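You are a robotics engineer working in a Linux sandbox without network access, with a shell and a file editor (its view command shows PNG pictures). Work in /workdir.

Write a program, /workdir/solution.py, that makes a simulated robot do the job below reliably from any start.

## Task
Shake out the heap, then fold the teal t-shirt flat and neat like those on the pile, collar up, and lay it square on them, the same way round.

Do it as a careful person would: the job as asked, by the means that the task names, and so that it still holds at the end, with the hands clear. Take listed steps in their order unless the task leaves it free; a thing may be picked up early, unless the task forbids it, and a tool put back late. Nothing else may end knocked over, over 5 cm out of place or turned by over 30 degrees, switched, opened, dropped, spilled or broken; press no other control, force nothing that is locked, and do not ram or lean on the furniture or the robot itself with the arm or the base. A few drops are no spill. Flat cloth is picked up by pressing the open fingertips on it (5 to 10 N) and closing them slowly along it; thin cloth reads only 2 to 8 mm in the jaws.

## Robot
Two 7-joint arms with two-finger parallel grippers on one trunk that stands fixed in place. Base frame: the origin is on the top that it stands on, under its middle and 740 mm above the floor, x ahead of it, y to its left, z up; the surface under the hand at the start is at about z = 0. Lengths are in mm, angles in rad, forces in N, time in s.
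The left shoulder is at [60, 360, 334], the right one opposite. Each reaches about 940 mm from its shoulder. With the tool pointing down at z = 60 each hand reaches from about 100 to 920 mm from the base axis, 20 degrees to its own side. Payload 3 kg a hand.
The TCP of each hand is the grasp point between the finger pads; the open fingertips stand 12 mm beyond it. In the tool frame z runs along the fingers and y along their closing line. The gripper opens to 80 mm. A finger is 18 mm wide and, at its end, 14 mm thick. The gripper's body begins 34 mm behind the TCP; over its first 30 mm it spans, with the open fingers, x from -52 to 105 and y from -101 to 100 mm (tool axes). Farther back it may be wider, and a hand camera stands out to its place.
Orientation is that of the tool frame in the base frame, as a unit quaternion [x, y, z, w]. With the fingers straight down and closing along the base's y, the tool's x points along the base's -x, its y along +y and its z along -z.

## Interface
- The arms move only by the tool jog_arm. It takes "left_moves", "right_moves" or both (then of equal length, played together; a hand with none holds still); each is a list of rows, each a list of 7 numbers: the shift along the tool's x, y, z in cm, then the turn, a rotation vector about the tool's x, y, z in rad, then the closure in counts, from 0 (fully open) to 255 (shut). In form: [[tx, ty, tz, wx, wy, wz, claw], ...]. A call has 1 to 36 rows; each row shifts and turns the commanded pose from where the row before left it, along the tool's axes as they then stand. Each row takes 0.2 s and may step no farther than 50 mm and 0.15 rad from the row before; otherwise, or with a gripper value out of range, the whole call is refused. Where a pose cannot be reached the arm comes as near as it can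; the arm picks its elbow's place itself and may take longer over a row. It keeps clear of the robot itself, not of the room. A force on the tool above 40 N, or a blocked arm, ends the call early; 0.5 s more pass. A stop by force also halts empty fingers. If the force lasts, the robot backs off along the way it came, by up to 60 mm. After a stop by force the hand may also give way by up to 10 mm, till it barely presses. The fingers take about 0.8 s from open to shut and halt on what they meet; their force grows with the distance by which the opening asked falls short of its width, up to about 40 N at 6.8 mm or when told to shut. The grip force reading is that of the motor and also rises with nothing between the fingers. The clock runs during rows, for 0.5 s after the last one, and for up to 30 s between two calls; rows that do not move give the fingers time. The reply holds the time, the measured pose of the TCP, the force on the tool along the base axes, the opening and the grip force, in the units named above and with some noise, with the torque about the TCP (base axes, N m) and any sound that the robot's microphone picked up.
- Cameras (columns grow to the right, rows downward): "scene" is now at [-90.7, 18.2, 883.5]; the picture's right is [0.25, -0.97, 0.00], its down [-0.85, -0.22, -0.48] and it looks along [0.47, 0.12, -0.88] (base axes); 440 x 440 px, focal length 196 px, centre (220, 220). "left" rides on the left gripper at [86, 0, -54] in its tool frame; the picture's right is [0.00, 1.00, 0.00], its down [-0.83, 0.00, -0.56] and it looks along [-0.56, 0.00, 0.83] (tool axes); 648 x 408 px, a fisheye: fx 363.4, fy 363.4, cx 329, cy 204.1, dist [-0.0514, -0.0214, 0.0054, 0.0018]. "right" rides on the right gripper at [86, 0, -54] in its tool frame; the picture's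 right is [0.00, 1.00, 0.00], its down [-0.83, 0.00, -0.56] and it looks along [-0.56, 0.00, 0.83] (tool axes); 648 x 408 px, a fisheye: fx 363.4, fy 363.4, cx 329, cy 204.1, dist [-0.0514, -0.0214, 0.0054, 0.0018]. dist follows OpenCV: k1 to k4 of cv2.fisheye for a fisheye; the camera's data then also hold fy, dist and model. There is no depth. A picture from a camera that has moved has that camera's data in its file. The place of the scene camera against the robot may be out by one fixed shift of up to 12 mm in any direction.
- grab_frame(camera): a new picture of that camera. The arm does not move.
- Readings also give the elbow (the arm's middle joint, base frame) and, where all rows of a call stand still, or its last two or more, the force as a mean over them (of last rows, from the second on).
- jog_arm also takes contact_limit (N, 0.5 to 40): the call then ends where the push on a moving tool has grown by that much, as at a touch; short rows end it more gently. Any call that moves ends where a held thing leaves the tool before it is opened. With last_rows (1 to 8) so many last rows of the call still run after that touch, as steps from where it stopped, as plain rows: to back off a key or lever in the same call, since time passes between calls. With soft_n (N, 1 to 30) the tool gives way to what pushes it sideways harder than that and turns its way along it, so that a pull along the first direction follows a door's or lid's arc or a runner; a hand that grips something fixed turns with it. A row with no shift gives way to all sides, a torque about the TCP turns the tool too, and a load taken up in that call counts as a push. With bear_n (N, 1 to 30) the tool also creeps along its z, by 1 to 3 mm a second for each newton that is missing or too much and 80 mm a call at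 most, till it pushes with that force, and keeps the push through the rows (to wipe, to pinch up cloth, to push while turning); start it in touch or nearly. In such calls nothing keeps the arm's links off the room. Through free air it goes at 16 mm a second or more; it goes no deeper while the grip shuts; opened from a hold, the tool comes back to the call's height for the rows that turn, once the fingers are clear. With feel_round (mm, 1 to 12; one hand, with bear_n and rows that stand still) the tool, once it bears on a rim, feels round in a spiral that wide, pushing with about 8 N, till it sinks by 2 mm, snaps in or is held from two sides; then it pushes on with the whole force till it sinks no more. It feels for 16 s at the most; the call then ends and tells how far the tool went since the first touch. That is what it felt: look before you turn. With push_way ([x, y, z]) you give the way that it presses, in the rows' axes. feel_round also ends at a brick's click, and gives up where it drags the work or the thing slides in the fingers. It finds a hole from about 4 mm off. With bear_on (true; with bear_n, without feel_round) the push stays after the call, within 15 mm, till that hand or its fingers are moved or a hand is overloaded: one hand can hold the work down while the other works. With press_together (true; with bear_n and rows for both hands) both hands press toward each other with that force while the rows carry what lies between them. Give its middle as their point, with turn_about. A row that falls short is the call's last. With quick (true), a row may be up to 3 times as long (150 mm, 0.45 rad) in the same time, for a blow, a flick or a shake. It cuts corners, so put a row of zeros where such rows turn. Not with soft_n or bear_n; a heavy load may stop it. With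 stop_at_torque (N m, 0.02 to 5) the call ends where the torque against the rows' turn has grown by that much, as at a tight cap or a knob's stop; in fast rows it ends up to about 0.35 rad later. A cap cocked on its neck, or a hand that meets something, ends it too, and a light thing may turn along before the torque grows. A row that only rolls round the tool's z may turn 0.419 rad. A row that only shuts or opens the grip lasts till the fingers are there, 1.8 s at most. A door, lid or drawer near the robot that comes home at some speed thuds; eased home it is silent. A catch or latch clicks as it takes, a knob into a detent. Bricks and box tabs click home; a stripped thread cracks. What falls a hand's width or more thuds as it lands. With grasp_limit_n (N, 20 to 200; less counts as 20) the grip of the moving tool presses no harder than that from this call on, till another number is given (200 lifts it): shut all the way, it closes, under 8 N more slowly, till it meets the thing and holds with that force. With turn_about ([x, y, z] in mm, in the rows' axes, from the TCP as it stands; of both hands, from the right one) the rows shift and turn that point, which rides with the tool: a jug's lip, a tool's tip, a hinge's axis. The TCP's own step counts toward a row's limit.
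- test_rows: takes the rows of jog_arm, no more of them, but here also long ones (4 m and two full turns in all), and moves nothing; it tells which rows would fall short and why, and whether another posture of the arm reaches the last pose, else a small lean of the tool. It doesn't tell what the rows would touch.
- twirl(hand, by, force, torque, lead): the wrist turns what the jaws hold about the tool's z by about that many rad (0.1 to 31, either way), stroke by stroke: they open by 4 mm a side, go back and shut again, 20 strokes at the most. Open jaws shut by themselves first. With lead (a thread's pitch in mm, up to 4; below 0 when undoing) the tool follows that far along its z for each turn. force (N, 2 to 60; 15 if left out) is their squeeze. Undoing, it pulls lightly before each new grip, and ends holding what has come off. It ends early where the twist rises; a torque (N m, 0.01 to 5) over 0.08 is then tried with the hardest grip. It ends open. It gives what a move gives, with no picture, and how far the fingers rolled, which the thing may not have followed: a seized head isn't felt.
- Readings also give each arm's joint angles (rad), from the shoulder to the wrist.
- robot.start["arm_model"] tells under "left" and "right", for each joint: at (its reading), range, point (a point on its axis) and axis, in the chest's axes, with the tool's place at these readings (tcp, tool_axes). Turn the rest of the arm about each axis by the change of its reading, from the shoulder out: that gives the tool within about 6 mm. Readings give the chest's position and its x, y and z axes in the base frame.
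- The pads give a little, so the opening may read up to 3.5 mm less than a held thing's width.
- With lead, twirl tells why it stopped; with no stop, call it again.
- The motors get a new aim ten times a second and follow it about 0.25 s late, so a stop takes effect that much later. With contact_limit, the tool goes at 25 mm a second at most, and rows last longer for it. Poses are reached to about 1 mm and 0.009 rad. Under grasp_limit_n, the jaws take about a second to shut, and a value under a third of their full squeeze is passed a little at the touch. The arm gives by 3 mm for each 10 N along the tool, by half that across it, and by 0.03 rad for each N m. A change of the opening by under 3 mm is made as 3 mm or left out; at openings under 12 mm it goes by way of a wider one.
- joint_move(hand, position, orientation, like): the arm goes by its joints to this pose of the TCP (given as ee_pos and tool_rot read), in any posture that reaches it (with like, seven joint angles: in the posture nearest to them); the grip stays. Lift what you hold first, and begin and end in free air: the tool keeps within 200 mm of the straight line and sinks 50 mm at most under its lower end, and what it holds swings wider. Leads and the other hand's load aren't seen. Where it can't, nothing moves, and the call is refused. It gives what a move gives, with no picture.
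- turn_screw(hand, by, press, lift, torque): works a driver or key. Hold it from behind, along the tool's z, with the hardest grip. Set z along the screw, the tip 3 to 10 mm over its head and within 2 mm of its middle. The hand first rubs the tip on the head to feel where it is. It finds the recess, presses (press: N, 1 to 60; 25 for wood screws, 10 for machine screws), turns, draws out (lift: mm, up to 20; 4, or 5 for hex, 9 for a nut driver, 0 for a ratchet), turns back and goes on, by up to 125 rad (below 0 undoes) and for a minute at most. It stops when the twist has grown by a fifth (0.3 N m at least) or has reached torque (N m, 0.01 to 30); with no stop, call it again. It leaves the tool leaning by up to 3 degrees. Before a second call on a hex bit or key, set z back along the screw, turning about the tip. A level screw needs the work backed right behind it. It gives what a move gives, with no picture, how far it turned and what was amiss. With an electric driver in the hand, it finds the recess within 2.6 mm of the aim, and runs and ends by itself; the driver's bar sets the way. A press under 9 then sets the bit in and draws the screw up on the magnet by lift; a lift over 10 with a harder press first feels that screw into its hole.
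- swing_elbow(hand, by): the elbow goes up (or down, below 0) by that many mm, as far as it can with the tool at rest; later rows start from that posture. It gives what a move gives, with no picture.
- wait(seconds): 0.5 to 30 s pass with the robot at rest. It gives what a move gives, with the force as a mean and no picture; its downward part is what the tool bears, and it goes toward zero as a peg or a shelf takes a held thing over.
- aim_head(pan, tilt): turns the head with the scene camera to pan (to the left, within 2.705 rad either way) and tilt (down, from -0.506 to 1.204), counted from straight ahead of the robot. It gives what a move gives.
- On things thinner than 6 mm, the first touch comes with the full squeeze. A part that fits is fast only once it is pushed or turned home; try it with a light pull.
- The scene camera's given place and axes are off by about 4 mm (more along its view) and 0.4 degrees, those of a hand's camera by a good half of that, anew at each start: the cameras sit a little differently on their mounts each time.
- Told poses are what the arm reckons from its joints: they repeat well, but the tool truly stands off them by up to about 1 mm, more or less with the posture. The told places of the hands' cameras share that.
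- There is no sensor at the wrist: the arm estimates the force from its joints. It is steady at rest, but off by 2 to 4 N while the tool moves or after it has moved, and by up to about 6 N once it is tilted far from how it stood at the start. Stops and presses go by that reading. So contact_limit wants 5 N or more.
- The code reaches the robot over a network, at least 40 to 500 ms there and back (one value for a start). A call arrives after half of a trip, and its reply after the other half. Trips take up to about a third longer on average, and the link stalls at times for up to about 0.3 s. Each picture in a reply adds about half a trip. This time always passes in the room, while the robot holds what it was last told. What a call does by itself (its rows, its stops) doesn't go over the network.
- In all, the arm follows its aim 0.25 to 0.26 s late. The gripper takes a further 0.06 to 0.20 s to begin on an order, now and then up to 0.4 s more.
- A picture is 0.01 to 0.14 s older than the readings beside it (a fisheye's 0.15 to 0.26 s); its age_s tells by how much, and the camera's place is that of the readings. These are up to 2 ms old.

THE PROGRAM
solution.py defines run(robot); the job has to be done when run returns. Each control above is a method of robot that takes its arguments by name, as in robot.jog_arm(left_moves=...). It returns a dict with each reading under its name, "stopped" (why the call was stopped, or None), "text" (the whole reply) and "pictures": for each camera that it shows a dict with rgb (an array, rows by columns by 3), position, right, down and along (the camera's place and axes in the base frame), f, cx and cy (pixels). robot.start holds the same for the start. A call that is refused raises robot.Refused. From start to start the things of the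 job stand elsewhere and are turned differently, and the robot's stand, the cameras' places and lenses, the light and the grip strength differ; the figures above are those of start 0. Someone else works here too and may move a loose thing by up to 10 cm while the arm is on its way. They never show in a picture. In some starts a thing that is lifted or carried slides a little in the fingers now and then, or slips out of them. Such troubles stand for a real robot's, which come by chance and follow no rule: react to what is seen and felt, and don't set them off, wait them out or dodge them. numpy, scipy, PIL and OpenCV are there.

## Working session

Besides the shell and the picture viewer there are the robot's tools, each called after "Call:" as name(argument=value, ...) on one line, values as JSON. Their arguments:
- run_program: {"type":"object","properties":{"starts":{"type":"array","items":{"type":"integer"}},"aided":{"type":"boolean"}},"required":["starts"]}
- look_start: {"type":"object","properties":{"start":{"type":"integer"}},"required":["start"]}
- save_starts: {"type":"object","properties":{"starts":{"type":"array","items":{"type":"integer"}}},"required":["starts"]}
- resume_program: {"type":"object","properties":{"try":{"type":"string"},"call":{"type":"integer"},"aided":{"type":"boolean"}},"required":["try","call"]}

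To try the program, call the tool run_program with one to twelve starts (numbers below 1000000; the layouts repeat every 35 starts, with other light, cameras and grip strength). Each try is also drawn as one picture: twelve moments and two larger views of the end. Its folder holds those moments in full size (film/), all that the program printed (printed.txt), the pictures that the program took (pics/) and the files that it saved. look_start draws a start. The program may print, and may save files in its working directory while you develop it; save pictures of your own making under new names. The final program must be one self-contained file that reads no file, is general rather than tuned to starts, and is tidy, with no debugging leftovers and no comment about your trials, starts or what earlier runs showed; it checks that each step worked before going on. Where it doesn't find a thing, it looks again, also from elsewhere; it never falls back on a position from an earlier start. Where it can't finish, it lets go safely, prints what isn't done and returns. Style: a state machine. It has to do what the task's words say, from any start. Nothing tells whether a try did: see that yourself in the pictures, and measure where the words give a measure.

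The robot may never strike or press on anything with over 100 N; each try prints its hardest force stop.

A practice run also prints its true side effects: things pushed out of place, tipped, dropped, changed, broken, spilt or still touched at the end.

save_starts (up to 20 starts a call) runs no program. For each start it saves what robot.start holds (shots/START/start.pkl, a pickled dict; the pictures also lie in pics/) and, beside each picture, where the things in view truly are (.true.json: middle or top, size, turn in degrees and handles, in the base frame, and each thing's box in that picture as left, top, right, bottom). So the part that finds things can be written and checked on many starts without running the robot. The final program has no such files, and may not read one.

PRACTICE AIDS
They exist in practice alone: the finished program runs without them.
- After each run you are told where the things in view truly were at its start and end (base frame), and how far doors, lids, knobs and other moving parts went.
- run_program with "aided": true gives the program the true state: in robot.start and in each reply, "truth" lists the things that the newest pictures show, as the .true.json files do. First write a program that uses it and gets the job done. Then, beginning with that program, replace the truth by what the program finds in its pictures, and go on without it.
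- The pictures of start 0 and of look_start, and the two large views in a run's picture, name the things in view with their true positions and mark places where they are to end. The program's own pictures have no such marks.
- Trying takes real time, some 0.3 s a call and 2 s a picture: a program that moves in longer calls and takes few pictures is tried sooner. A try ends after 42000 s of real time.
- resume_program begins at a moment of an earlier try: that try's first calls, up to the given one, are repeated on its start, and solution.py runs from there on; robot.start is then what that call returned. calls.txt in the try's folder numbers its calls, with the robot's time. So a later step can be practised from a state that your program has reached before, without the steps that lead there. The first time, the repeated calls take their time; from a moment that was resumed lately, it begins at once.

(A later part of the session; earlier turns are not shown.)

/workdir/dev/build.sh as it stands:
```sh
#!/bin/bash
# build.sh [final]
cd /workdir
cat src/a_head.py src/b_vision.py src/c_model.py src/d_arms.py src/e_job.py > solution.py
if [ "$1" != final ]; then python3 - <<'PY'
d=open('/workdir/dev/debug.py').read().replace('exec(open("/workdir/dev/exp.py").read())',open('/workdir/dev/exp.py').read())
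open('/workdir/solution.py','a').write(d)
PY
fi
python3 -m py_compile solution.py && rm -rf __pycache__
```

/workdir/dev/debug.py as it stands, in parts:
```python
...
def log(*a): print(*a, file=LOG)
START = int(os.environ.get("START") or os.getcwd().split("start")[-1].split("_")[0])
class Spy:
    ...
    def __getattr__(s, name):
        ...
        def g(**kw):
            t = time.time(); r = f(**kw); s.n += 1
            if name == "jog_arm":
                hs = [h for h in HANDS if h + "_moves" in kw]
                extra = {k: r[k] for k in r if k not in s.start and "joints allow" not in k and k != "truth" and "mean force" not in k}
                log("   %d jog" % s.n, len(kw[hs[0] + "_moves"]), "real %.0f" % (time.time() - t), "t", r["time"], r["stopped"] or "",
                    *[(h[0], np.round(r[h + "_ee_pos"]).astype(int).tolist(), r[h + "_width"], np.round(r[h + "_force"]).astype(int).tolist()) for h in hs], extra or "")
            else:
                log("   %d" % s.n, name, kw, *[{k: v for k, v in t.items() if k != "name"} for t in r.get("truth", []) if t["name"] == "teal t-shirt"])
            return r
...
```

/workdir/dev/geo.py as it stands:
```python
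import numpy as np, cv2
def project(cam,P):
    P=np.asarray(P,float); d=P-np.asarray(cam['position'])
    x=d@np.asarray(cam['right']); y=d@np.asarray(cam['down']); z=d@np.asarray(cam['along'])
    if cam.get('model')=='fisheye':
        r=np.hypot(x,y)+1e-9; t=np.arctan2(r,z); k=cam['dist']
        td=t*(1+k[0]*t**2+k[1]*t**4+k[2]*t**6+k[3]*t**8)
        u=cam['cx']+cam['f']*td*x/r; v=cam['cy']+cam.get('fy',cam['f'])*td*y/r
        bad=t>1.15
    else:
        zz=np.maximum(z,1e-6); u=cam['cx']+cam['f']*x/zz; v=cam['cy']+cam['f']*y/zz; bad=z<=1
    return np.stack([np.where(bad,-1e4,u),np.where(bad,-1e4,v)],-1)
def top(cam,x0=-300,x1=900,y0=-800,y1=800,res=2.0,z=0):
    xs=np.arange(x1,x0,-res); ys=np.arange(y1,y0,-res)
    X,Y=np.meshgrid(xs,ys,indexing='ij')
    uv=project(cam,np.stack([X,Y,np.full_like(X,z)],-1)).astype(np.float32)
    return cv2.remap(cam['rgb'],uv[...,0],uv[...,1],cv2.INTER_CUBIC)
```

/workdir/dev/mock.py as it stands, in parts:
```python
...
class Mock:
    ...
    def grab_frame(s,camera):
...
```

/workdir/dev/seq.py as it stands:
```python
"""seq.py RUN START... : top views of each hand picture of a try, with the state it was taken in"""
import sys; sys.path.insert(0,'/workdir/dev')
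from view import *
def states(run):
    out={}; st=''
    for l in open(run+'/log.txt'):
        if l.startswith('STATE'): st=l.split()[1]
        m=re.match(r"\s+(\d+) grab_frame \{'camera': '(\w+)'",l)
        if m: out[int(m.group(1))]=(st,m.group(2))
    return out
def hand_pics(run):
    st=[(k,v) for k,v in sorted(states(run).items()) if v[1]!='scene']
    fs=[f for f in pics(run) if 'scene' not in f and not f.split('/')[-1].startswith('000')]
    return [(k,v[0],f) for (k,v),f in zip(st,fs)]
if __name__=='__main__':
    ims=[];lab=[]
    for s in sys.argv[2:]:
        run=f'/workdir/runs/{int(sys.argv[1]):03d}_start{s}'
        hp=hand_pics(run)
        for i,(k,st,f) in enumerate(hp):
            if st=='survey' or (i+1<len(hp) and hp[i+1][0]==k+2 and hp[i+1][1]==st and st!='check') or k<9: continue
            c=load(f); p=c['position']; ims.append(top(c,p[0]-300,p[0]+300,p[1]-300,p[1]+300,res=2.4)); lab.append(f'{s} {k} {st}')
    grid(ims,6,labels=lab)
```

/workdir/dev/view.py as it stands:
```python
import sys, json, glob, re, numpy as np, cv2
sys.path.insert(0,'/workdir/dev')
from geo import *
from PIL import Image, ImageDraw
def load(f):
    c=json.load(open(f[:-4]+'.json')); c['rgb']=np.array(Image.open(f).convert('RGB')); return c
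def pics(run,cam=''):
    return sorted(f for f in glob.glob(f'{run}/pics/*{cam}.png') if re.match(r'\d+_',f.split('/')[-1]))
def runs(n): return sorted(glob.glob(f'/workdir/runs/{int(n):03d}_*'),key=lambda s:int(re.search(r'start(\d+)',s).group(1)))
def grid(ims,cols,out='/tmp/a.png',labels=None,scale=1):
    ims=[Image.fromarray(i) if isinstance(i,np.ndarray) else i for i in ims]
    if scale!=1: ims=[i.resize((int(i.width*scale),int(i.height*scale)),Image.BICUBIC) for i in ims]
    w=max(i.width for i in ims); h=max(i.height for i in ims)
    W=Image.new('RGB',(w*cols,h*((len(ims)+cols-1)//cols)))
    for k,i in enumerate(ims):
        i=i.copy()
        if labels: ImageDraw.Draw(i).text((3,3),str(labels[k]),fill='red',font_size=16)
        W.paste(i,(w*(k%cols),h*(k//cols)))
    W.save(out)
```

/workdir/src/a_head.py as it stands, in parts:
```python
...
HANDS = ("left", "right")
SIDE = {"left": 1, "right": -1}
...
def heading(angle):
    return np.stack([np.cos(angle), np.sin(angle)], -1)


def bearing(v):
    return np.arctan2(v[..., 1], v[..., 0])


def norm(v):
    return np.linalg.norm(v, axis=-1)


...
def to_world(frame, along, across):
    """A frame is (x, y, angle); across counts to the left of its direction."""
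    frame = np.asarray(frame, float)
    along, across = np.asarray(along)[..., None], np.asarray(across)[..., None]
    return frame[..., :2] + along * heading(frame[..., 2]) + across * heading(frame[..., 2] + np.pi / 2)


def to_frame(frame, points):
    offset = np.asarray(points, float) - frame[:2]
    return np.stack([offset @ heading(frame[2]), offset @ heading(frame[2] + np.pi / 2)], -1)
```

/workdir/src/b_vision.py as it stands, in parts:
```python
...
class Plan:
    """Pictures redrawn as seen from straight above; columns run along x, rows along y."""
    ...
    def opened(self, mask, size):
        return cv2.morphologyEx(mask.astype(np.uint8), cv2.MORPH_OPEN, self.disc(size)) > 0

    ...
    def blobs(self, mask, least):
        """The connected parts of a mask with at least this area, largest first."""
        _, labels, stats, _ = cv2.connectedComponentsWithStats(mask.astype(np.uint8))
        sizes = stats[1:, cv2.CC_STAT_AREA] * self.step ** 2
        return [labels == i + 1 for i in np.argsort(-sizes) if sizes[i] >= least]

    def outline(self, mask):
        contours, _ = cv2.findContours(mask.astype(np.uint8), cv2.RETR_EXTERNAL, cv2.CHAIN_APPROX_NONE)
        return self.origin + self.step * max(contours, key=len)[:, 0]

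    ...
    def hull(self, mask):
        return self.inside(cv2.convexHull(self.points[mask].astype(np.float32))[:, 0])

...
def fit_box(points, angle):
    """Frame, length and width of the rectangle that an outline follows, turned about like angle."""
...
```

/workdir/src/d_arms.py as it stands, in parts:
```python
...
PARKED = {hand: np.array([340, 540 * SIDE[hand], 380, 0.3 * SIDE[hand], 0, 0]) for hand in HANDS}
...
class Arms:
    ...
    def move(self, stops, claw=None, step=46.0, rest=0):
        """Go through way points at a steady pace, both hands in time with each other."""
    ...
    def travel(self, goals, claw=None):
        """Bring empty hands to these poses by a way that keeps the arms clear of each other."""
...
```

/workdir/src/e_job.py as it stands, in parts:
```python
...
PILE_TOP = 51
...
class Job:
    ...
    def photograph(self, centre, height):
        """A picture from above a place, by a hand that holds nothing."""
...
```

View /tmp/a.png

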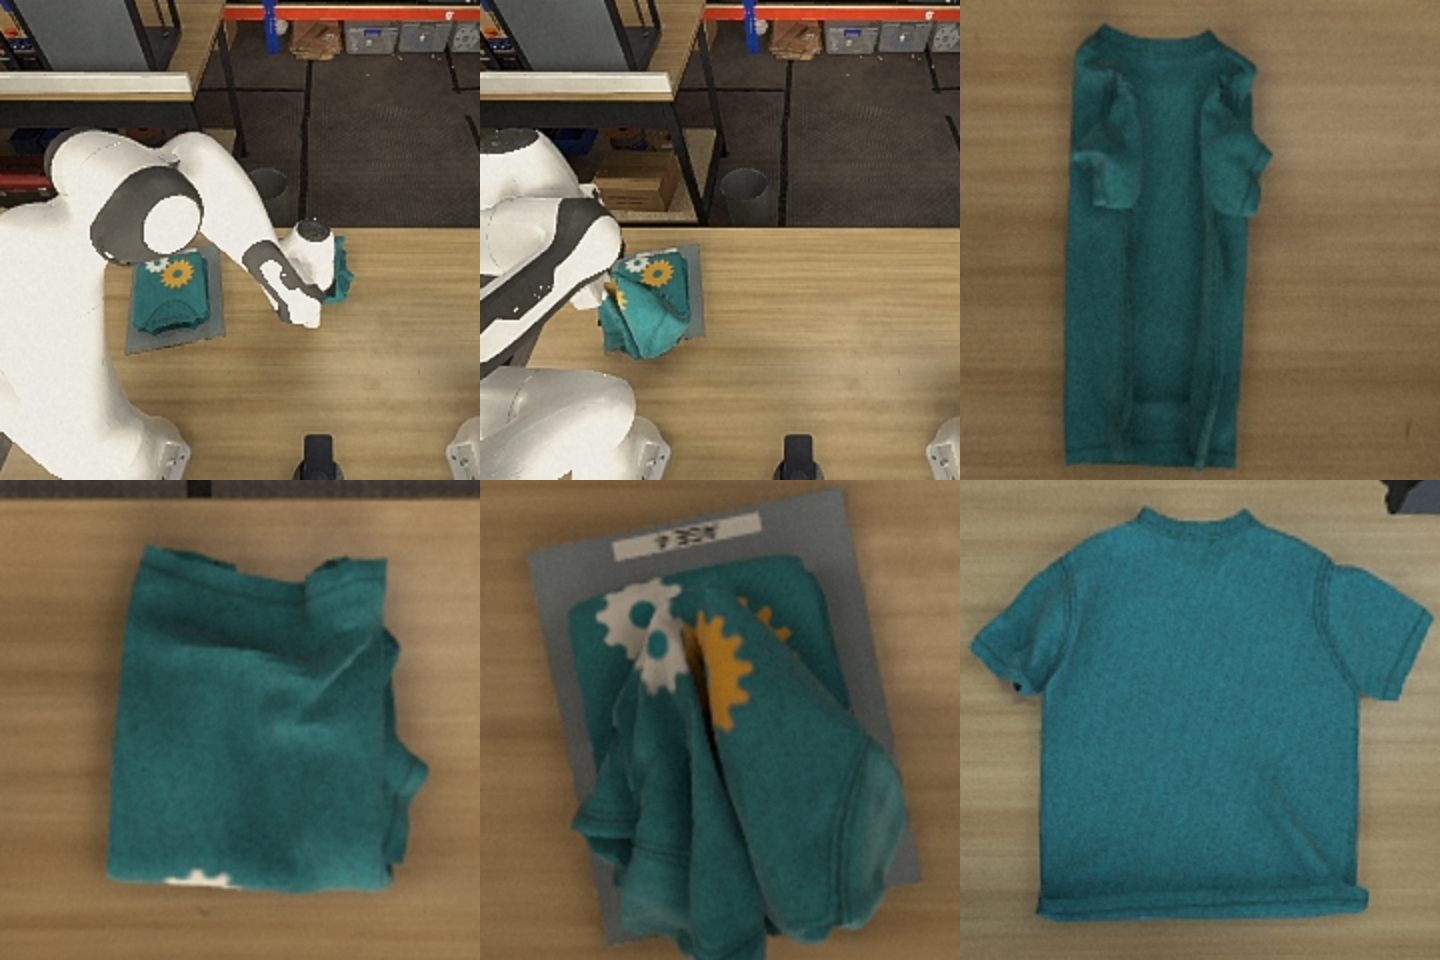

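View /workdir/runs/009_start5/film.png

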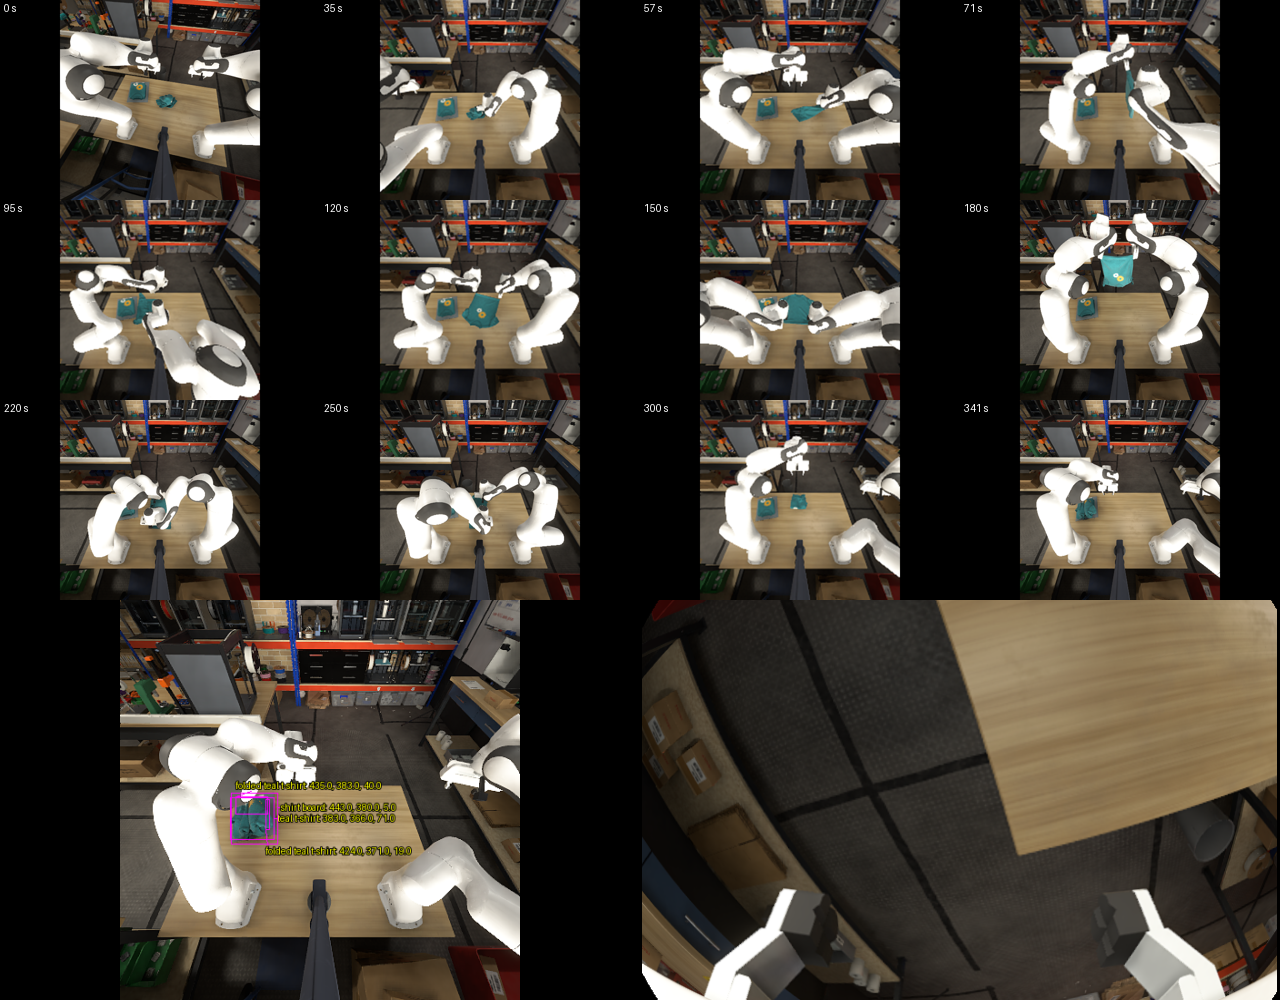

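```bash
cd /workdir; python3 - <<'E'
import json,numpy as np
rows=[]
for s in range(35):
    T=json.load(open(f'shots/{s}/pics/000_scene.true.json'))['things']
    P=[t for t in T if t['name'].startswith('folded')]
    if not P: print(s,'none'); continue
    c=np.array(P[0]['centre'][:2]); a=np.radians(P[0]['yaw']-90); d=np.array([np.cos(a),np.sin(a)]); n=np.array([-d[1],d[0]])
    sh=np.array([60,-360])
    rows.append((int(np.linalg.norm(c+100*d-72*n-sh)),s,c.astype(int).tolist(),int(np.degrees(a)),int(np.linalg.norm(c-100*d-72*n-sh))))
for r in sorted(rows): print(*r,end=' | ')
print(json.load(open('shots/0/pics/000_scene.true.json'))['things'][1:])
E
python3 dev/seq.py 9 3 4 9 10 12 15 20
```

```text
11 none
610 2 [542, 146] -57 661 | 612 1 [560, 90] -46 605 | 677 27 [539, 212] -42 685 | 684 26 [603, 148] -44 673 | 685 6 [432, 235] -9 599 | 686 21 [555, 192] -37 667 | 730 10 [448, 275] -7 640 | 732 9 [448, 287] -10 654 | 738 31 [444, 311] -14 682 | 748 20 [545, 165] 4 592 | 755 8 [384, 358] -8 694 | 772 24 [398, 372] -9 713 | 779 4 [512, 204] 20 599 | 804 32 [386, 377] 7 694 | 806 18 [435, 348] 6 686 | 809 33 [430, 392] -8 742 | 814 13 [370, 406] 4 720 | 817 3 [458, 379] -7 738 | 849 5 [435, 383] 13 713 | 867 34 [443, 372] 24 703 | 883 30 [395, 525] -19 876 | 892 16 [501, 433] -4 802 | 893 7 [508, 458] -14 842 | 895 29 [418, 494] -5 830 | 912 28 [502, 412] 13 769 | 914 22 [415, 493] 5 815 | 925 15 [428, 483] 11 804 | 927 12 [418, 462] 23 774 | 943 23 [475, 467] 14 806 | 955 14 [527, 481] 0 852 | 955 19 [474, 510] 3 854 | 979 0 [520, 489] 10 847 | 990 25 [505, 521] 7 872 | 997 17 [547, 508] 4 881 | [{'name': 'folded teal t-shirt', 'centre': [520.0, 489.0, 40.0], 'size': [189.0, 229.0, 21.0], 'yaw': 100.0, 'tilt': 0, 'foot_top_z': [30.0, 51.0], 'box': [146, 163, 185,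 195]}, {'name': 'folded teal t-shirt', 'centre': [509.0, 477.0, 19.0], 'size': [189.0, 229.0, 21.0], 'yaw': 98.0, 'tilt': 0, 'foot_top_z': [7.0, 31.0], 'box': [148, 168, 187, 199]}, {'name': 'shirt board', 'centre': [528.0, 486.0, 5.0], 'size': [240.0, 300.0, 9.0], 'yaw': 99.0, 'tilt': 0, 'foot_top_z': [0.0, 9.0], 'box': [141, 160, 195, 206]}]
```

View /tmp/a.png

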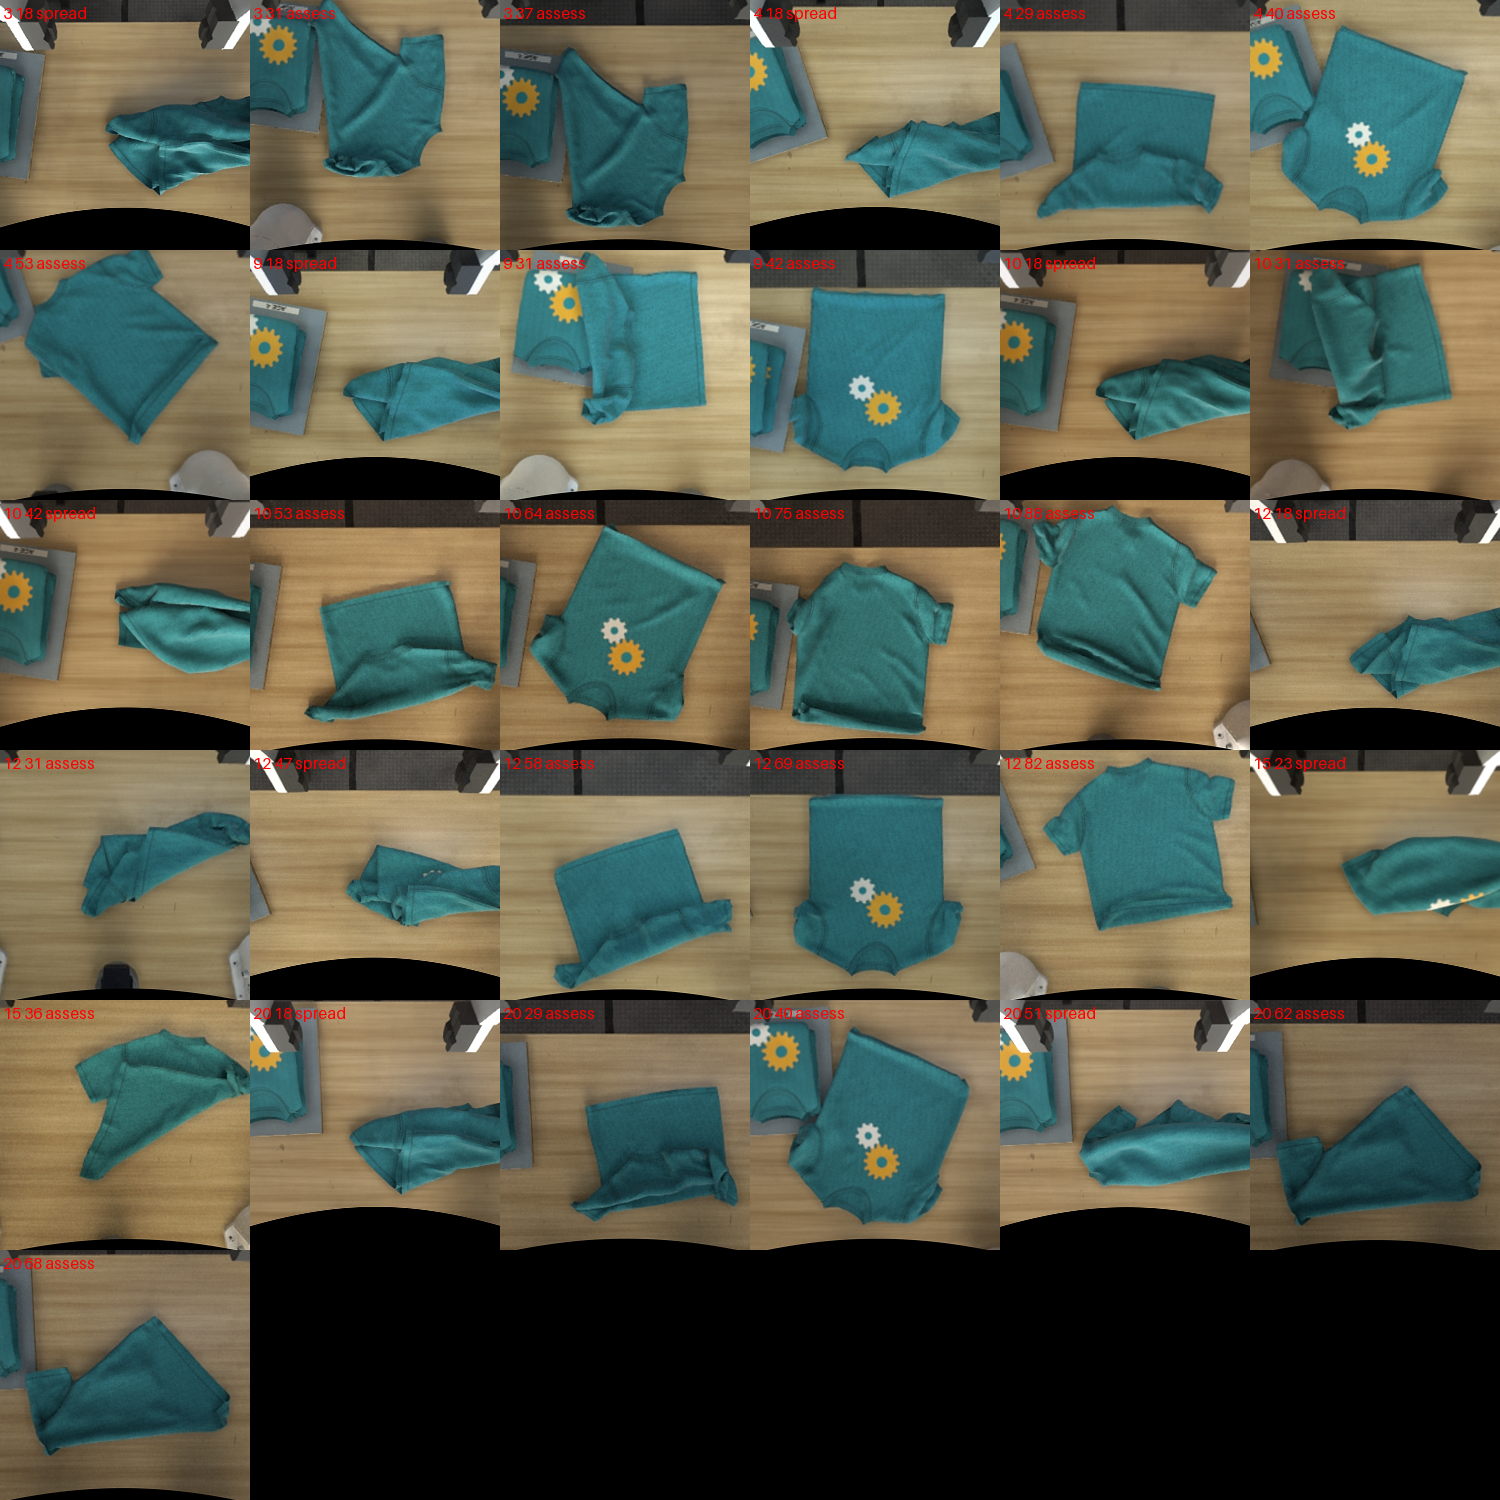

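```bash
cd /workdir; ls runs/009_start9 | head -30; sed -n 55,62p runs/009_start9/calls.txt | cut -c1-300; grep -A12 "STATE spread" runs/009_start9/log.txt | grep -E "search|hold"; python3 - <<'E'
import sys,pickle; sys.path.insert(0,'dev')
from view import *
ims=[]
for s in (9,10,4,20):
    r=f'/workdir/runs/009_start{s}'
    d=pickle.load(open(sorted(glob.glob(r+'/job_*.pkl'))[1],'rb'))
    room=d['room']; c=load(pics(r,'scene')[1])
    im=top(c,-400,1200,-800,800,res=5)
    m=room.T[::-1,::-1]
    im[(m<=0)]//=3
    ims.append(im)
grid(ims,4)
E
```

```text
calls.txt
film
film.png
job_000.pkl
job_005.pkl
job_007.pkl
job_011.pkl
job_016.pkl
job_027.pkl
job_031.pkl
job_040.pkl
job_042.pkl
job_047.pkl
job_049.pkl
log.txt
pics
printed.txt
solution.py
   hold [38.01] {'left': array([384.67,  80.07,  16.  ,   0.04,   0.  ,   0.  ]), 'right': array([ 402.1, -277.4,  130.9,   -0. ,    0. ,   -0. ])}
   search [474.87 -60.71   1.73] 32.7 cpu 1.2
   hold [36.82] {'left': array([544.98,  67.57, 323.  ,  -0.62,  -0.17,   0.  ]), 'right': array([ 318.94, -255.39,  323.  ,    2.48,    0.  ,    0.  ])}
```

View /tmp/a.png

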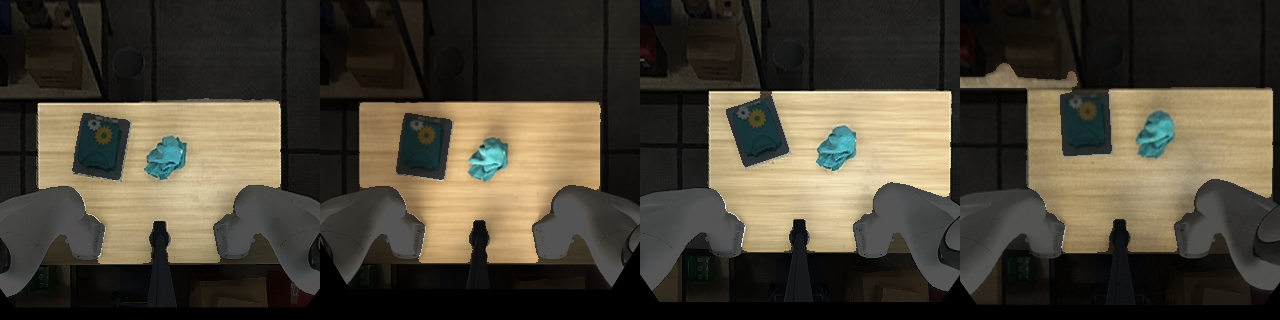

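```bash
cd /workdir; head -3 runs/009_start9/calls.txt | cut -c1-300; tail -3 runs/009_start9/calls.txt | cut -c1-300; grep -E "chose|hold" runs/009_start9/log.txt | cut -c1-220;  grep -E "chose" runs/009_start4/log.txt | cut -c1-220; cat dev/kin.py | head -40; python3 - <<'E'
import sys; sys.path.insert(0,'dev')
from view import *
ims=[Image.open(f).convert('RGB').crop((40,0,400,360)) for f in pics('/workdir/runs/009_start9','scene')[-4:]]+[Image.open(f).convert('RGB').crop((40,0,400,360)) for f in pics('/workdir/runs/009_start4','scene')[-4:]]
grid(ims,4)
E
```

```text
1 2.8 s jog_arm
2 4.1 s aim_head
3 4.2 s grab_frame
49 135.6 s jog_arm
50 139.6 s jog_arm
51 142.7 s jog_arm
   hold [39.49] {'right': array([ 458.88, -115.08,   16.  ,    0.54,    0.  ,   -0.  ])}
   hold [38.35] {'right': array([402.2 , 122.06, 540.  ,   3.14,   0.  ,  -0.  ])}
   hold [38.01] {'left': array([384.67,  80.07,  16.  ,   0.04,   0.  ,   0.  ]), 'right': array([ 402.1, -277.4,  130.9,   -0. ,    0. ,   -0. ])}
   hold [36.82] {'left': array([544.98,  67.57, 323.  ,  -0.62,  -0.17,   0.  ]), 'right': array([ 318.94, -255.39,  323.  ,    2.48,    0.  ,    0.  ])}
   chose [656.32 -34.26   3.11] 26.3 {'left': array([551.6 ,   2.06,  16.  ,  -3.06,   0.  ,  -0.  ]), 'right': array([269.5 , -21.62,  16.  ,   0.08,   0.  ,   0.  ])}
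   chose [197.29  16.     6.04] 31.3 {'left': array([659.57, 102.5 ,  16.  ,  -1.63,   0.2 ,  -0.  ]), 'right': array([ 643.29, -177.55,   16.  ,    0.72,    0.2 ,    0.  ])}
   hold [38.37] {'left': array([ 400.  , -180.  ,  540.  ,   -3.14,    0.  ,    0.  ])}
   chose [ 586.39 -118.89    2.81] 25.2 {'left': array([587.83, -41.99,  16.  ,  -1.67,   0.  ,  -0.  ]), 'right': array([ 556.68, -326.14,   16.  ,    1.47,   -0.17,    0.  ])}
   chose [ 269.62 -289.15    0.83] 11.5 {'left': array([627.06,  16.41,  16.  ,  -1.02,   0.4 ,  -0.  ]), 'right': array([ 521.57, -246.36,   16.  ,    0.55,   -0.17,    0.  ])}
   chose [ 269.62 -289.15    0.83] 11.5 {'left': array([ 166.72, -191.99,   16.  ,   -1.5 ,    0.2 ,    0.  ]), 'right': array([ 383.59, -361.62,   16.  ,   -0.72,    0.  ,    0.  ])}
import numpy as np, pickle
from scipy.spatial.transform import Rotation as Rot
M=pickle.load(open('/workdir/shots/0/start.pkl','rb'))['arm_model']
CH=np.array([0,0,334.])
def rod(a,t):
    K=np.array([[0,-a[2],a[1]],[a[2],0,-a[0]],[-a[1],a[0],0]]); return np.eye(3)+np.sin(t)*K+(1-np.cos(t))*K@K
def fk(h,q):
    m=M[h]; R=np.eye(3); t=np.zeros(3); P=[];A=[]
    for i in range(7):
        a=np.array(m['axis'][i]); a/=np.linalg.norm(a); p=np.array(m['point'][i])
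        P.append(R@p+t+CH); A.append(R@a)
        Ri=rod(a,q[i]-m['at'][i]); t=R@(p-Ri@p)+t; R=R@Ri
    return R@np.array(m['tcp'])+t+CH, R@np.array(m['tool_axes']).T, np.array(P), np.array(A)
def ik(h,p,R,q=None,it=80):
    m=M[h]; lo,hi=np.array(m['range']).T
    q=np.array(m['at'] if q is None else q,float)
    for _ in range(it):
        x,Q,P,A=fk(h,q)
        e=np.r_[(p-x)/500,Rot.from_matrix(R.as_matrix()@Q.T).as_rotvec()]
        if np.linalg.norm(e)<1e-3: break
        J=np.vstack([np.cross(A,x-P).T/500,A.T])
        e=e*min(1,0.3/np.linalg.norm(e))
        dq=J.T@np.linalg.solve(J@J.T+1e-3*np.eye(6),e)
        N=np.eye(7)-np.linalg.pinv(J)@J; g=np.zeros(7); g[2]=-0.3*q[2]; g[4]=-0.1*q[4]; dq=dq+N@g
        bad=((q+dq<lo)|(q+dq>hi))
        if bad.any():
            J[:,bad]=0; dq=J.T@np.linalg.solve(J@J.T+1e-3*np.eye(6),e)
        q=np.clip(q+dq,lo,hi)
    x,Q,P,A=fk(h,q)
    return q,np.linalg.norm(p-x),Rot.from_matrix(R.as_matrix()@Q.T).magnitude()
```

View /tmp/a.png

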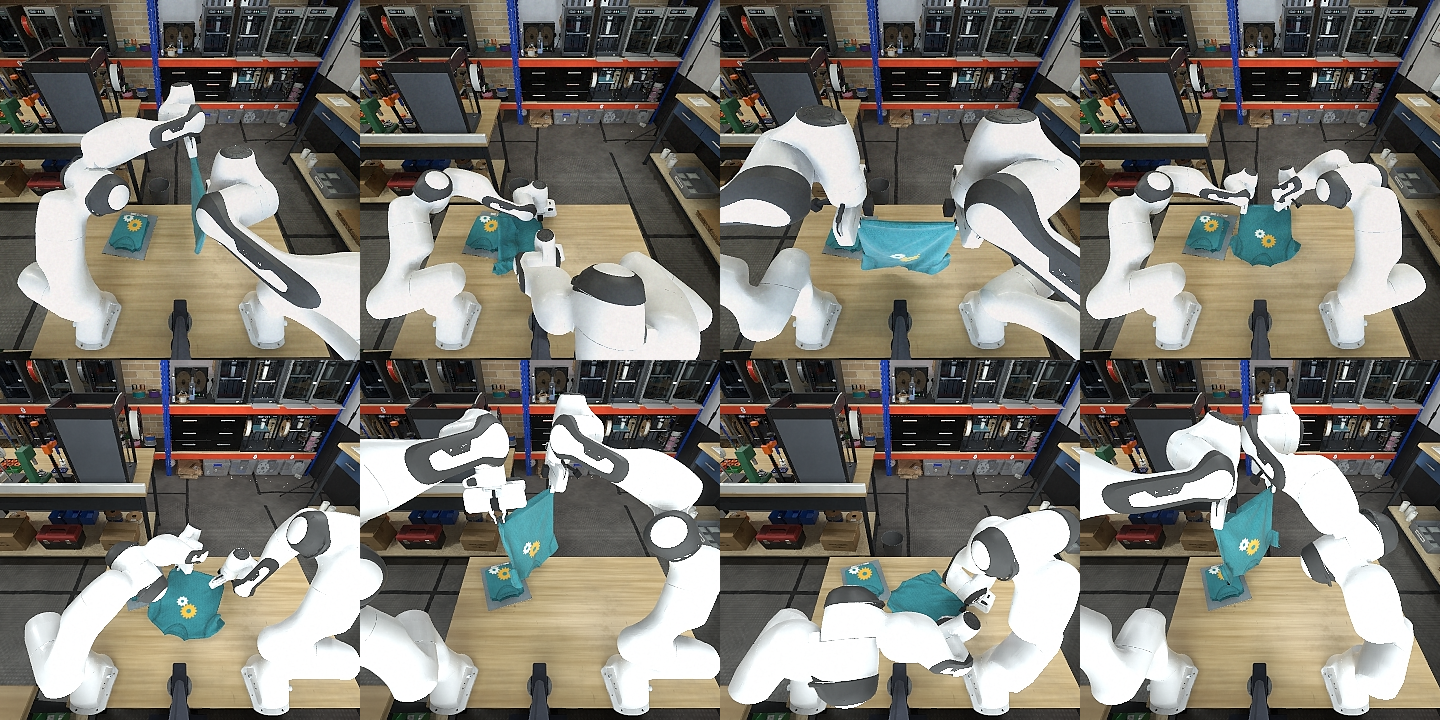

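```bash
cd /workdir; python3 - <<'E'
import re
d=open('dev/debug.py').read()
d=d.replace('''np.round(r[h + "_force"]).astype(int).tolist()) for h in hs], extra or "")''','''np.round(r[h + "_force"]).astype(int).tolist(), "q", np.round(r[h + "_joint angles"], 1).tolist()) for h in hs], {k: v for k, v in extra.items() if "stop" not in k} or "")''')
d=d.replace('''log("   %d" % s.n, name, kw, *[{k: v for k, v in t.items() if k != "name"} for t in r.get("truth", []) if t["name"] == "teal t-shirt"])''',
'''log("   %d" % s.n, name, kw if name != "test_rows" else r["text"][:600], *[{k: v for k, v in t.items() if k in ("own_corners", "top_z", "corners") or "top" in k} for t in r.get("truth", []) if t["name"] == "teal t-shirt" and name == "grab_frame" and kw["camera"] != "scene"])''')
open('dev/debug.py','w').write(d)
E
cat > dev/exp.py <<'E'
def measure_pile(self, near):
    plan = Plan([self.photograph(near, 450)], near, 300, PILE_TOP - 12, 1.5)
    blob = min((plan.hull(b) for b in plan.blobs(plan.teal, 12000)), key=lambda b: norm(plan.points[b].mean(0) - near))
    mid = plan.points[blob].mean(0); pr = plan.points[plan.opened(blob & ~plan.teal, 9) & (to_frame(np.r_[mid, 0], plan.points)[..., 0] > -60)].mean(0)
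    frame, l, w = fit_box(plan.outline(blob), bearing(pr - mid)); self.pile, self.pile_size = frame, (l, w); log("PILE", frame, l, w)
Job.measure_pile = measure_pile
def setup(job):
    A = job.arms; R = job.robot
    T = [t for t in json.load(open(f"/workdir/shots/{START % 35}/pics/000_scene.true.json"))["things"] if t["name"].startswith("folded")]
    def push(sign, dist, lean, z, camera_away=True):
        p = job.pile
        yaw = p[2] - sign * np.pi / 2 * (1 if camera_away else -1)
        a, b = to_world(p, 8, sign * 155), to_world(p, 8, sign * (132 - dist) - 4)
        P = lambda xy, z: np.r_[xy, z, yaw, lean, 0]
        A.travel({"left": P(a, 150), "right": PARKED["right"]}, claw=0)
        A.move({"left": [P(a, 30)]}, step=30.)
        A.move({"left": [P(a, z)]}, step=6.)
        R.grab_frame(camera="scene")
        A.move({"left": [P(b, z)]}, step=12., rest=1)
        A.move({"left": [P(b + sign * 20 * heading(p[2] + np.pi / 2), z + 10), P(b + sign * 25 * heading(p[2] + np.pi / 2), 150)]}, step=25.)
        job.measure_pile(to_world(p, 0, -sign * dist))
    def pushes():
        job.measure_pile(np.array(T[0]["centre"][:2])); home = job.pile.copy()
        lean, z, away = {0: (-0.3, 15.5, True), 25: (-0.4, 16.5, True), 17: (-0.3, 16.5, True), 14: (0.45, 16.5, False), 19: (-0.2, 15, True)}[START]
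        push(1, 110, lean, z, away)
        push(-1, to_frame(job.pile, home[:2])[1], lean if START != 19 else 0.5, z if START != 19 else 17, away if START != 19 else False)
        log("HOME", to_frame(home, job.pile[:2]), job.pile[2] - home[2])
    def postures():
        if START in (4, 7, 10):
            for h in HANDS: PARKED[h] = np.array([500, 620 * SIDE[h], 270, 0.3 * SIDE[h], 0, 0])
        def both(x, w, z, yl, yr, ll=0, lr=0, y=0): return {"left": np.array([x, y + w, z, yl, ll, 0]), "right": np.array([x, y - w, z, yr, lr, 0])}
        def mv(d): A.move({h: [p] for h, p in d.items()})
        q = np.pi / 2
        yl, yr = {3: (-q, q), 4: (-q, q), 5: (0, 0), 7: (0, 0), 9: (q, -q), 10: (q, -q), 12: (-2 * q, 2 * q)}[START]
        for rep in range(2):
            A.travel(PARKED); job.photograph(np.array([420, 0]), 600)
            try:
                A.travel(both(580, 146, 150, yl, yr)); mv(both(680, 146, 470, yl, yr)); mv(both(240, 146, 150, yl, yr))
                job.photograph(np.array([420, 0]), 600)
                A.travel(both(240, 146, 150, yl, yr)); mv(both(200, 146, 470, yl, yr)); mv(both(620, 146, 150, yl, yr))
            except Trouble as t: log("TROUBLE", t)
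        rows = [[0, 0, -10, 0, 0, 0, 0], [-40, 0, 0, 0, 0, 0, 0], [0, 60, 0, 0, 0, 0, 0]]
        r = R.test_rows(left_moves=rows, right_moves=rows); log({k: v for k, v in r.items() if k != "truth"})
        r = R.test_rows(left_moves=rows[:1], right_moves=rows[:1]); log({k: v for k, v in r.items() if k != "truth"})
        A.travel(PARKED)
        for h in HANDS:
            try:
                r = R.joint_move(hand=h, position=A.reading[h + "_ee_pos"], orientation=A.reading[h + "_tool_rot"], like=[0.5 * SIDE[h], -0.2, 0, 2.2, 0, 1.0, 0]); log(r["time"], r[h + "_joint angles"], r[h + "_ee_pos"])
            except R.Refused as e: log("REFUSED", e)
    return pushes if START in (0, 25, 17, 14, 19) else postures
E
dev/build.sh; python3 - <<'E'
import pickle
m=pickle.load(open('/workdir/shots/0/start.pkl','rb'))['arm_model']['left']; print(m['range'])
E
```

```text
[[-2.86234, 2.86234], [-1.72788, 1.72788], [-2.86234, 2.86234], [0.10472, 3.03687], [-2.86234, 2.86234], [-0.57596, 3.12414], [-3.64774, 2.07694]]
```

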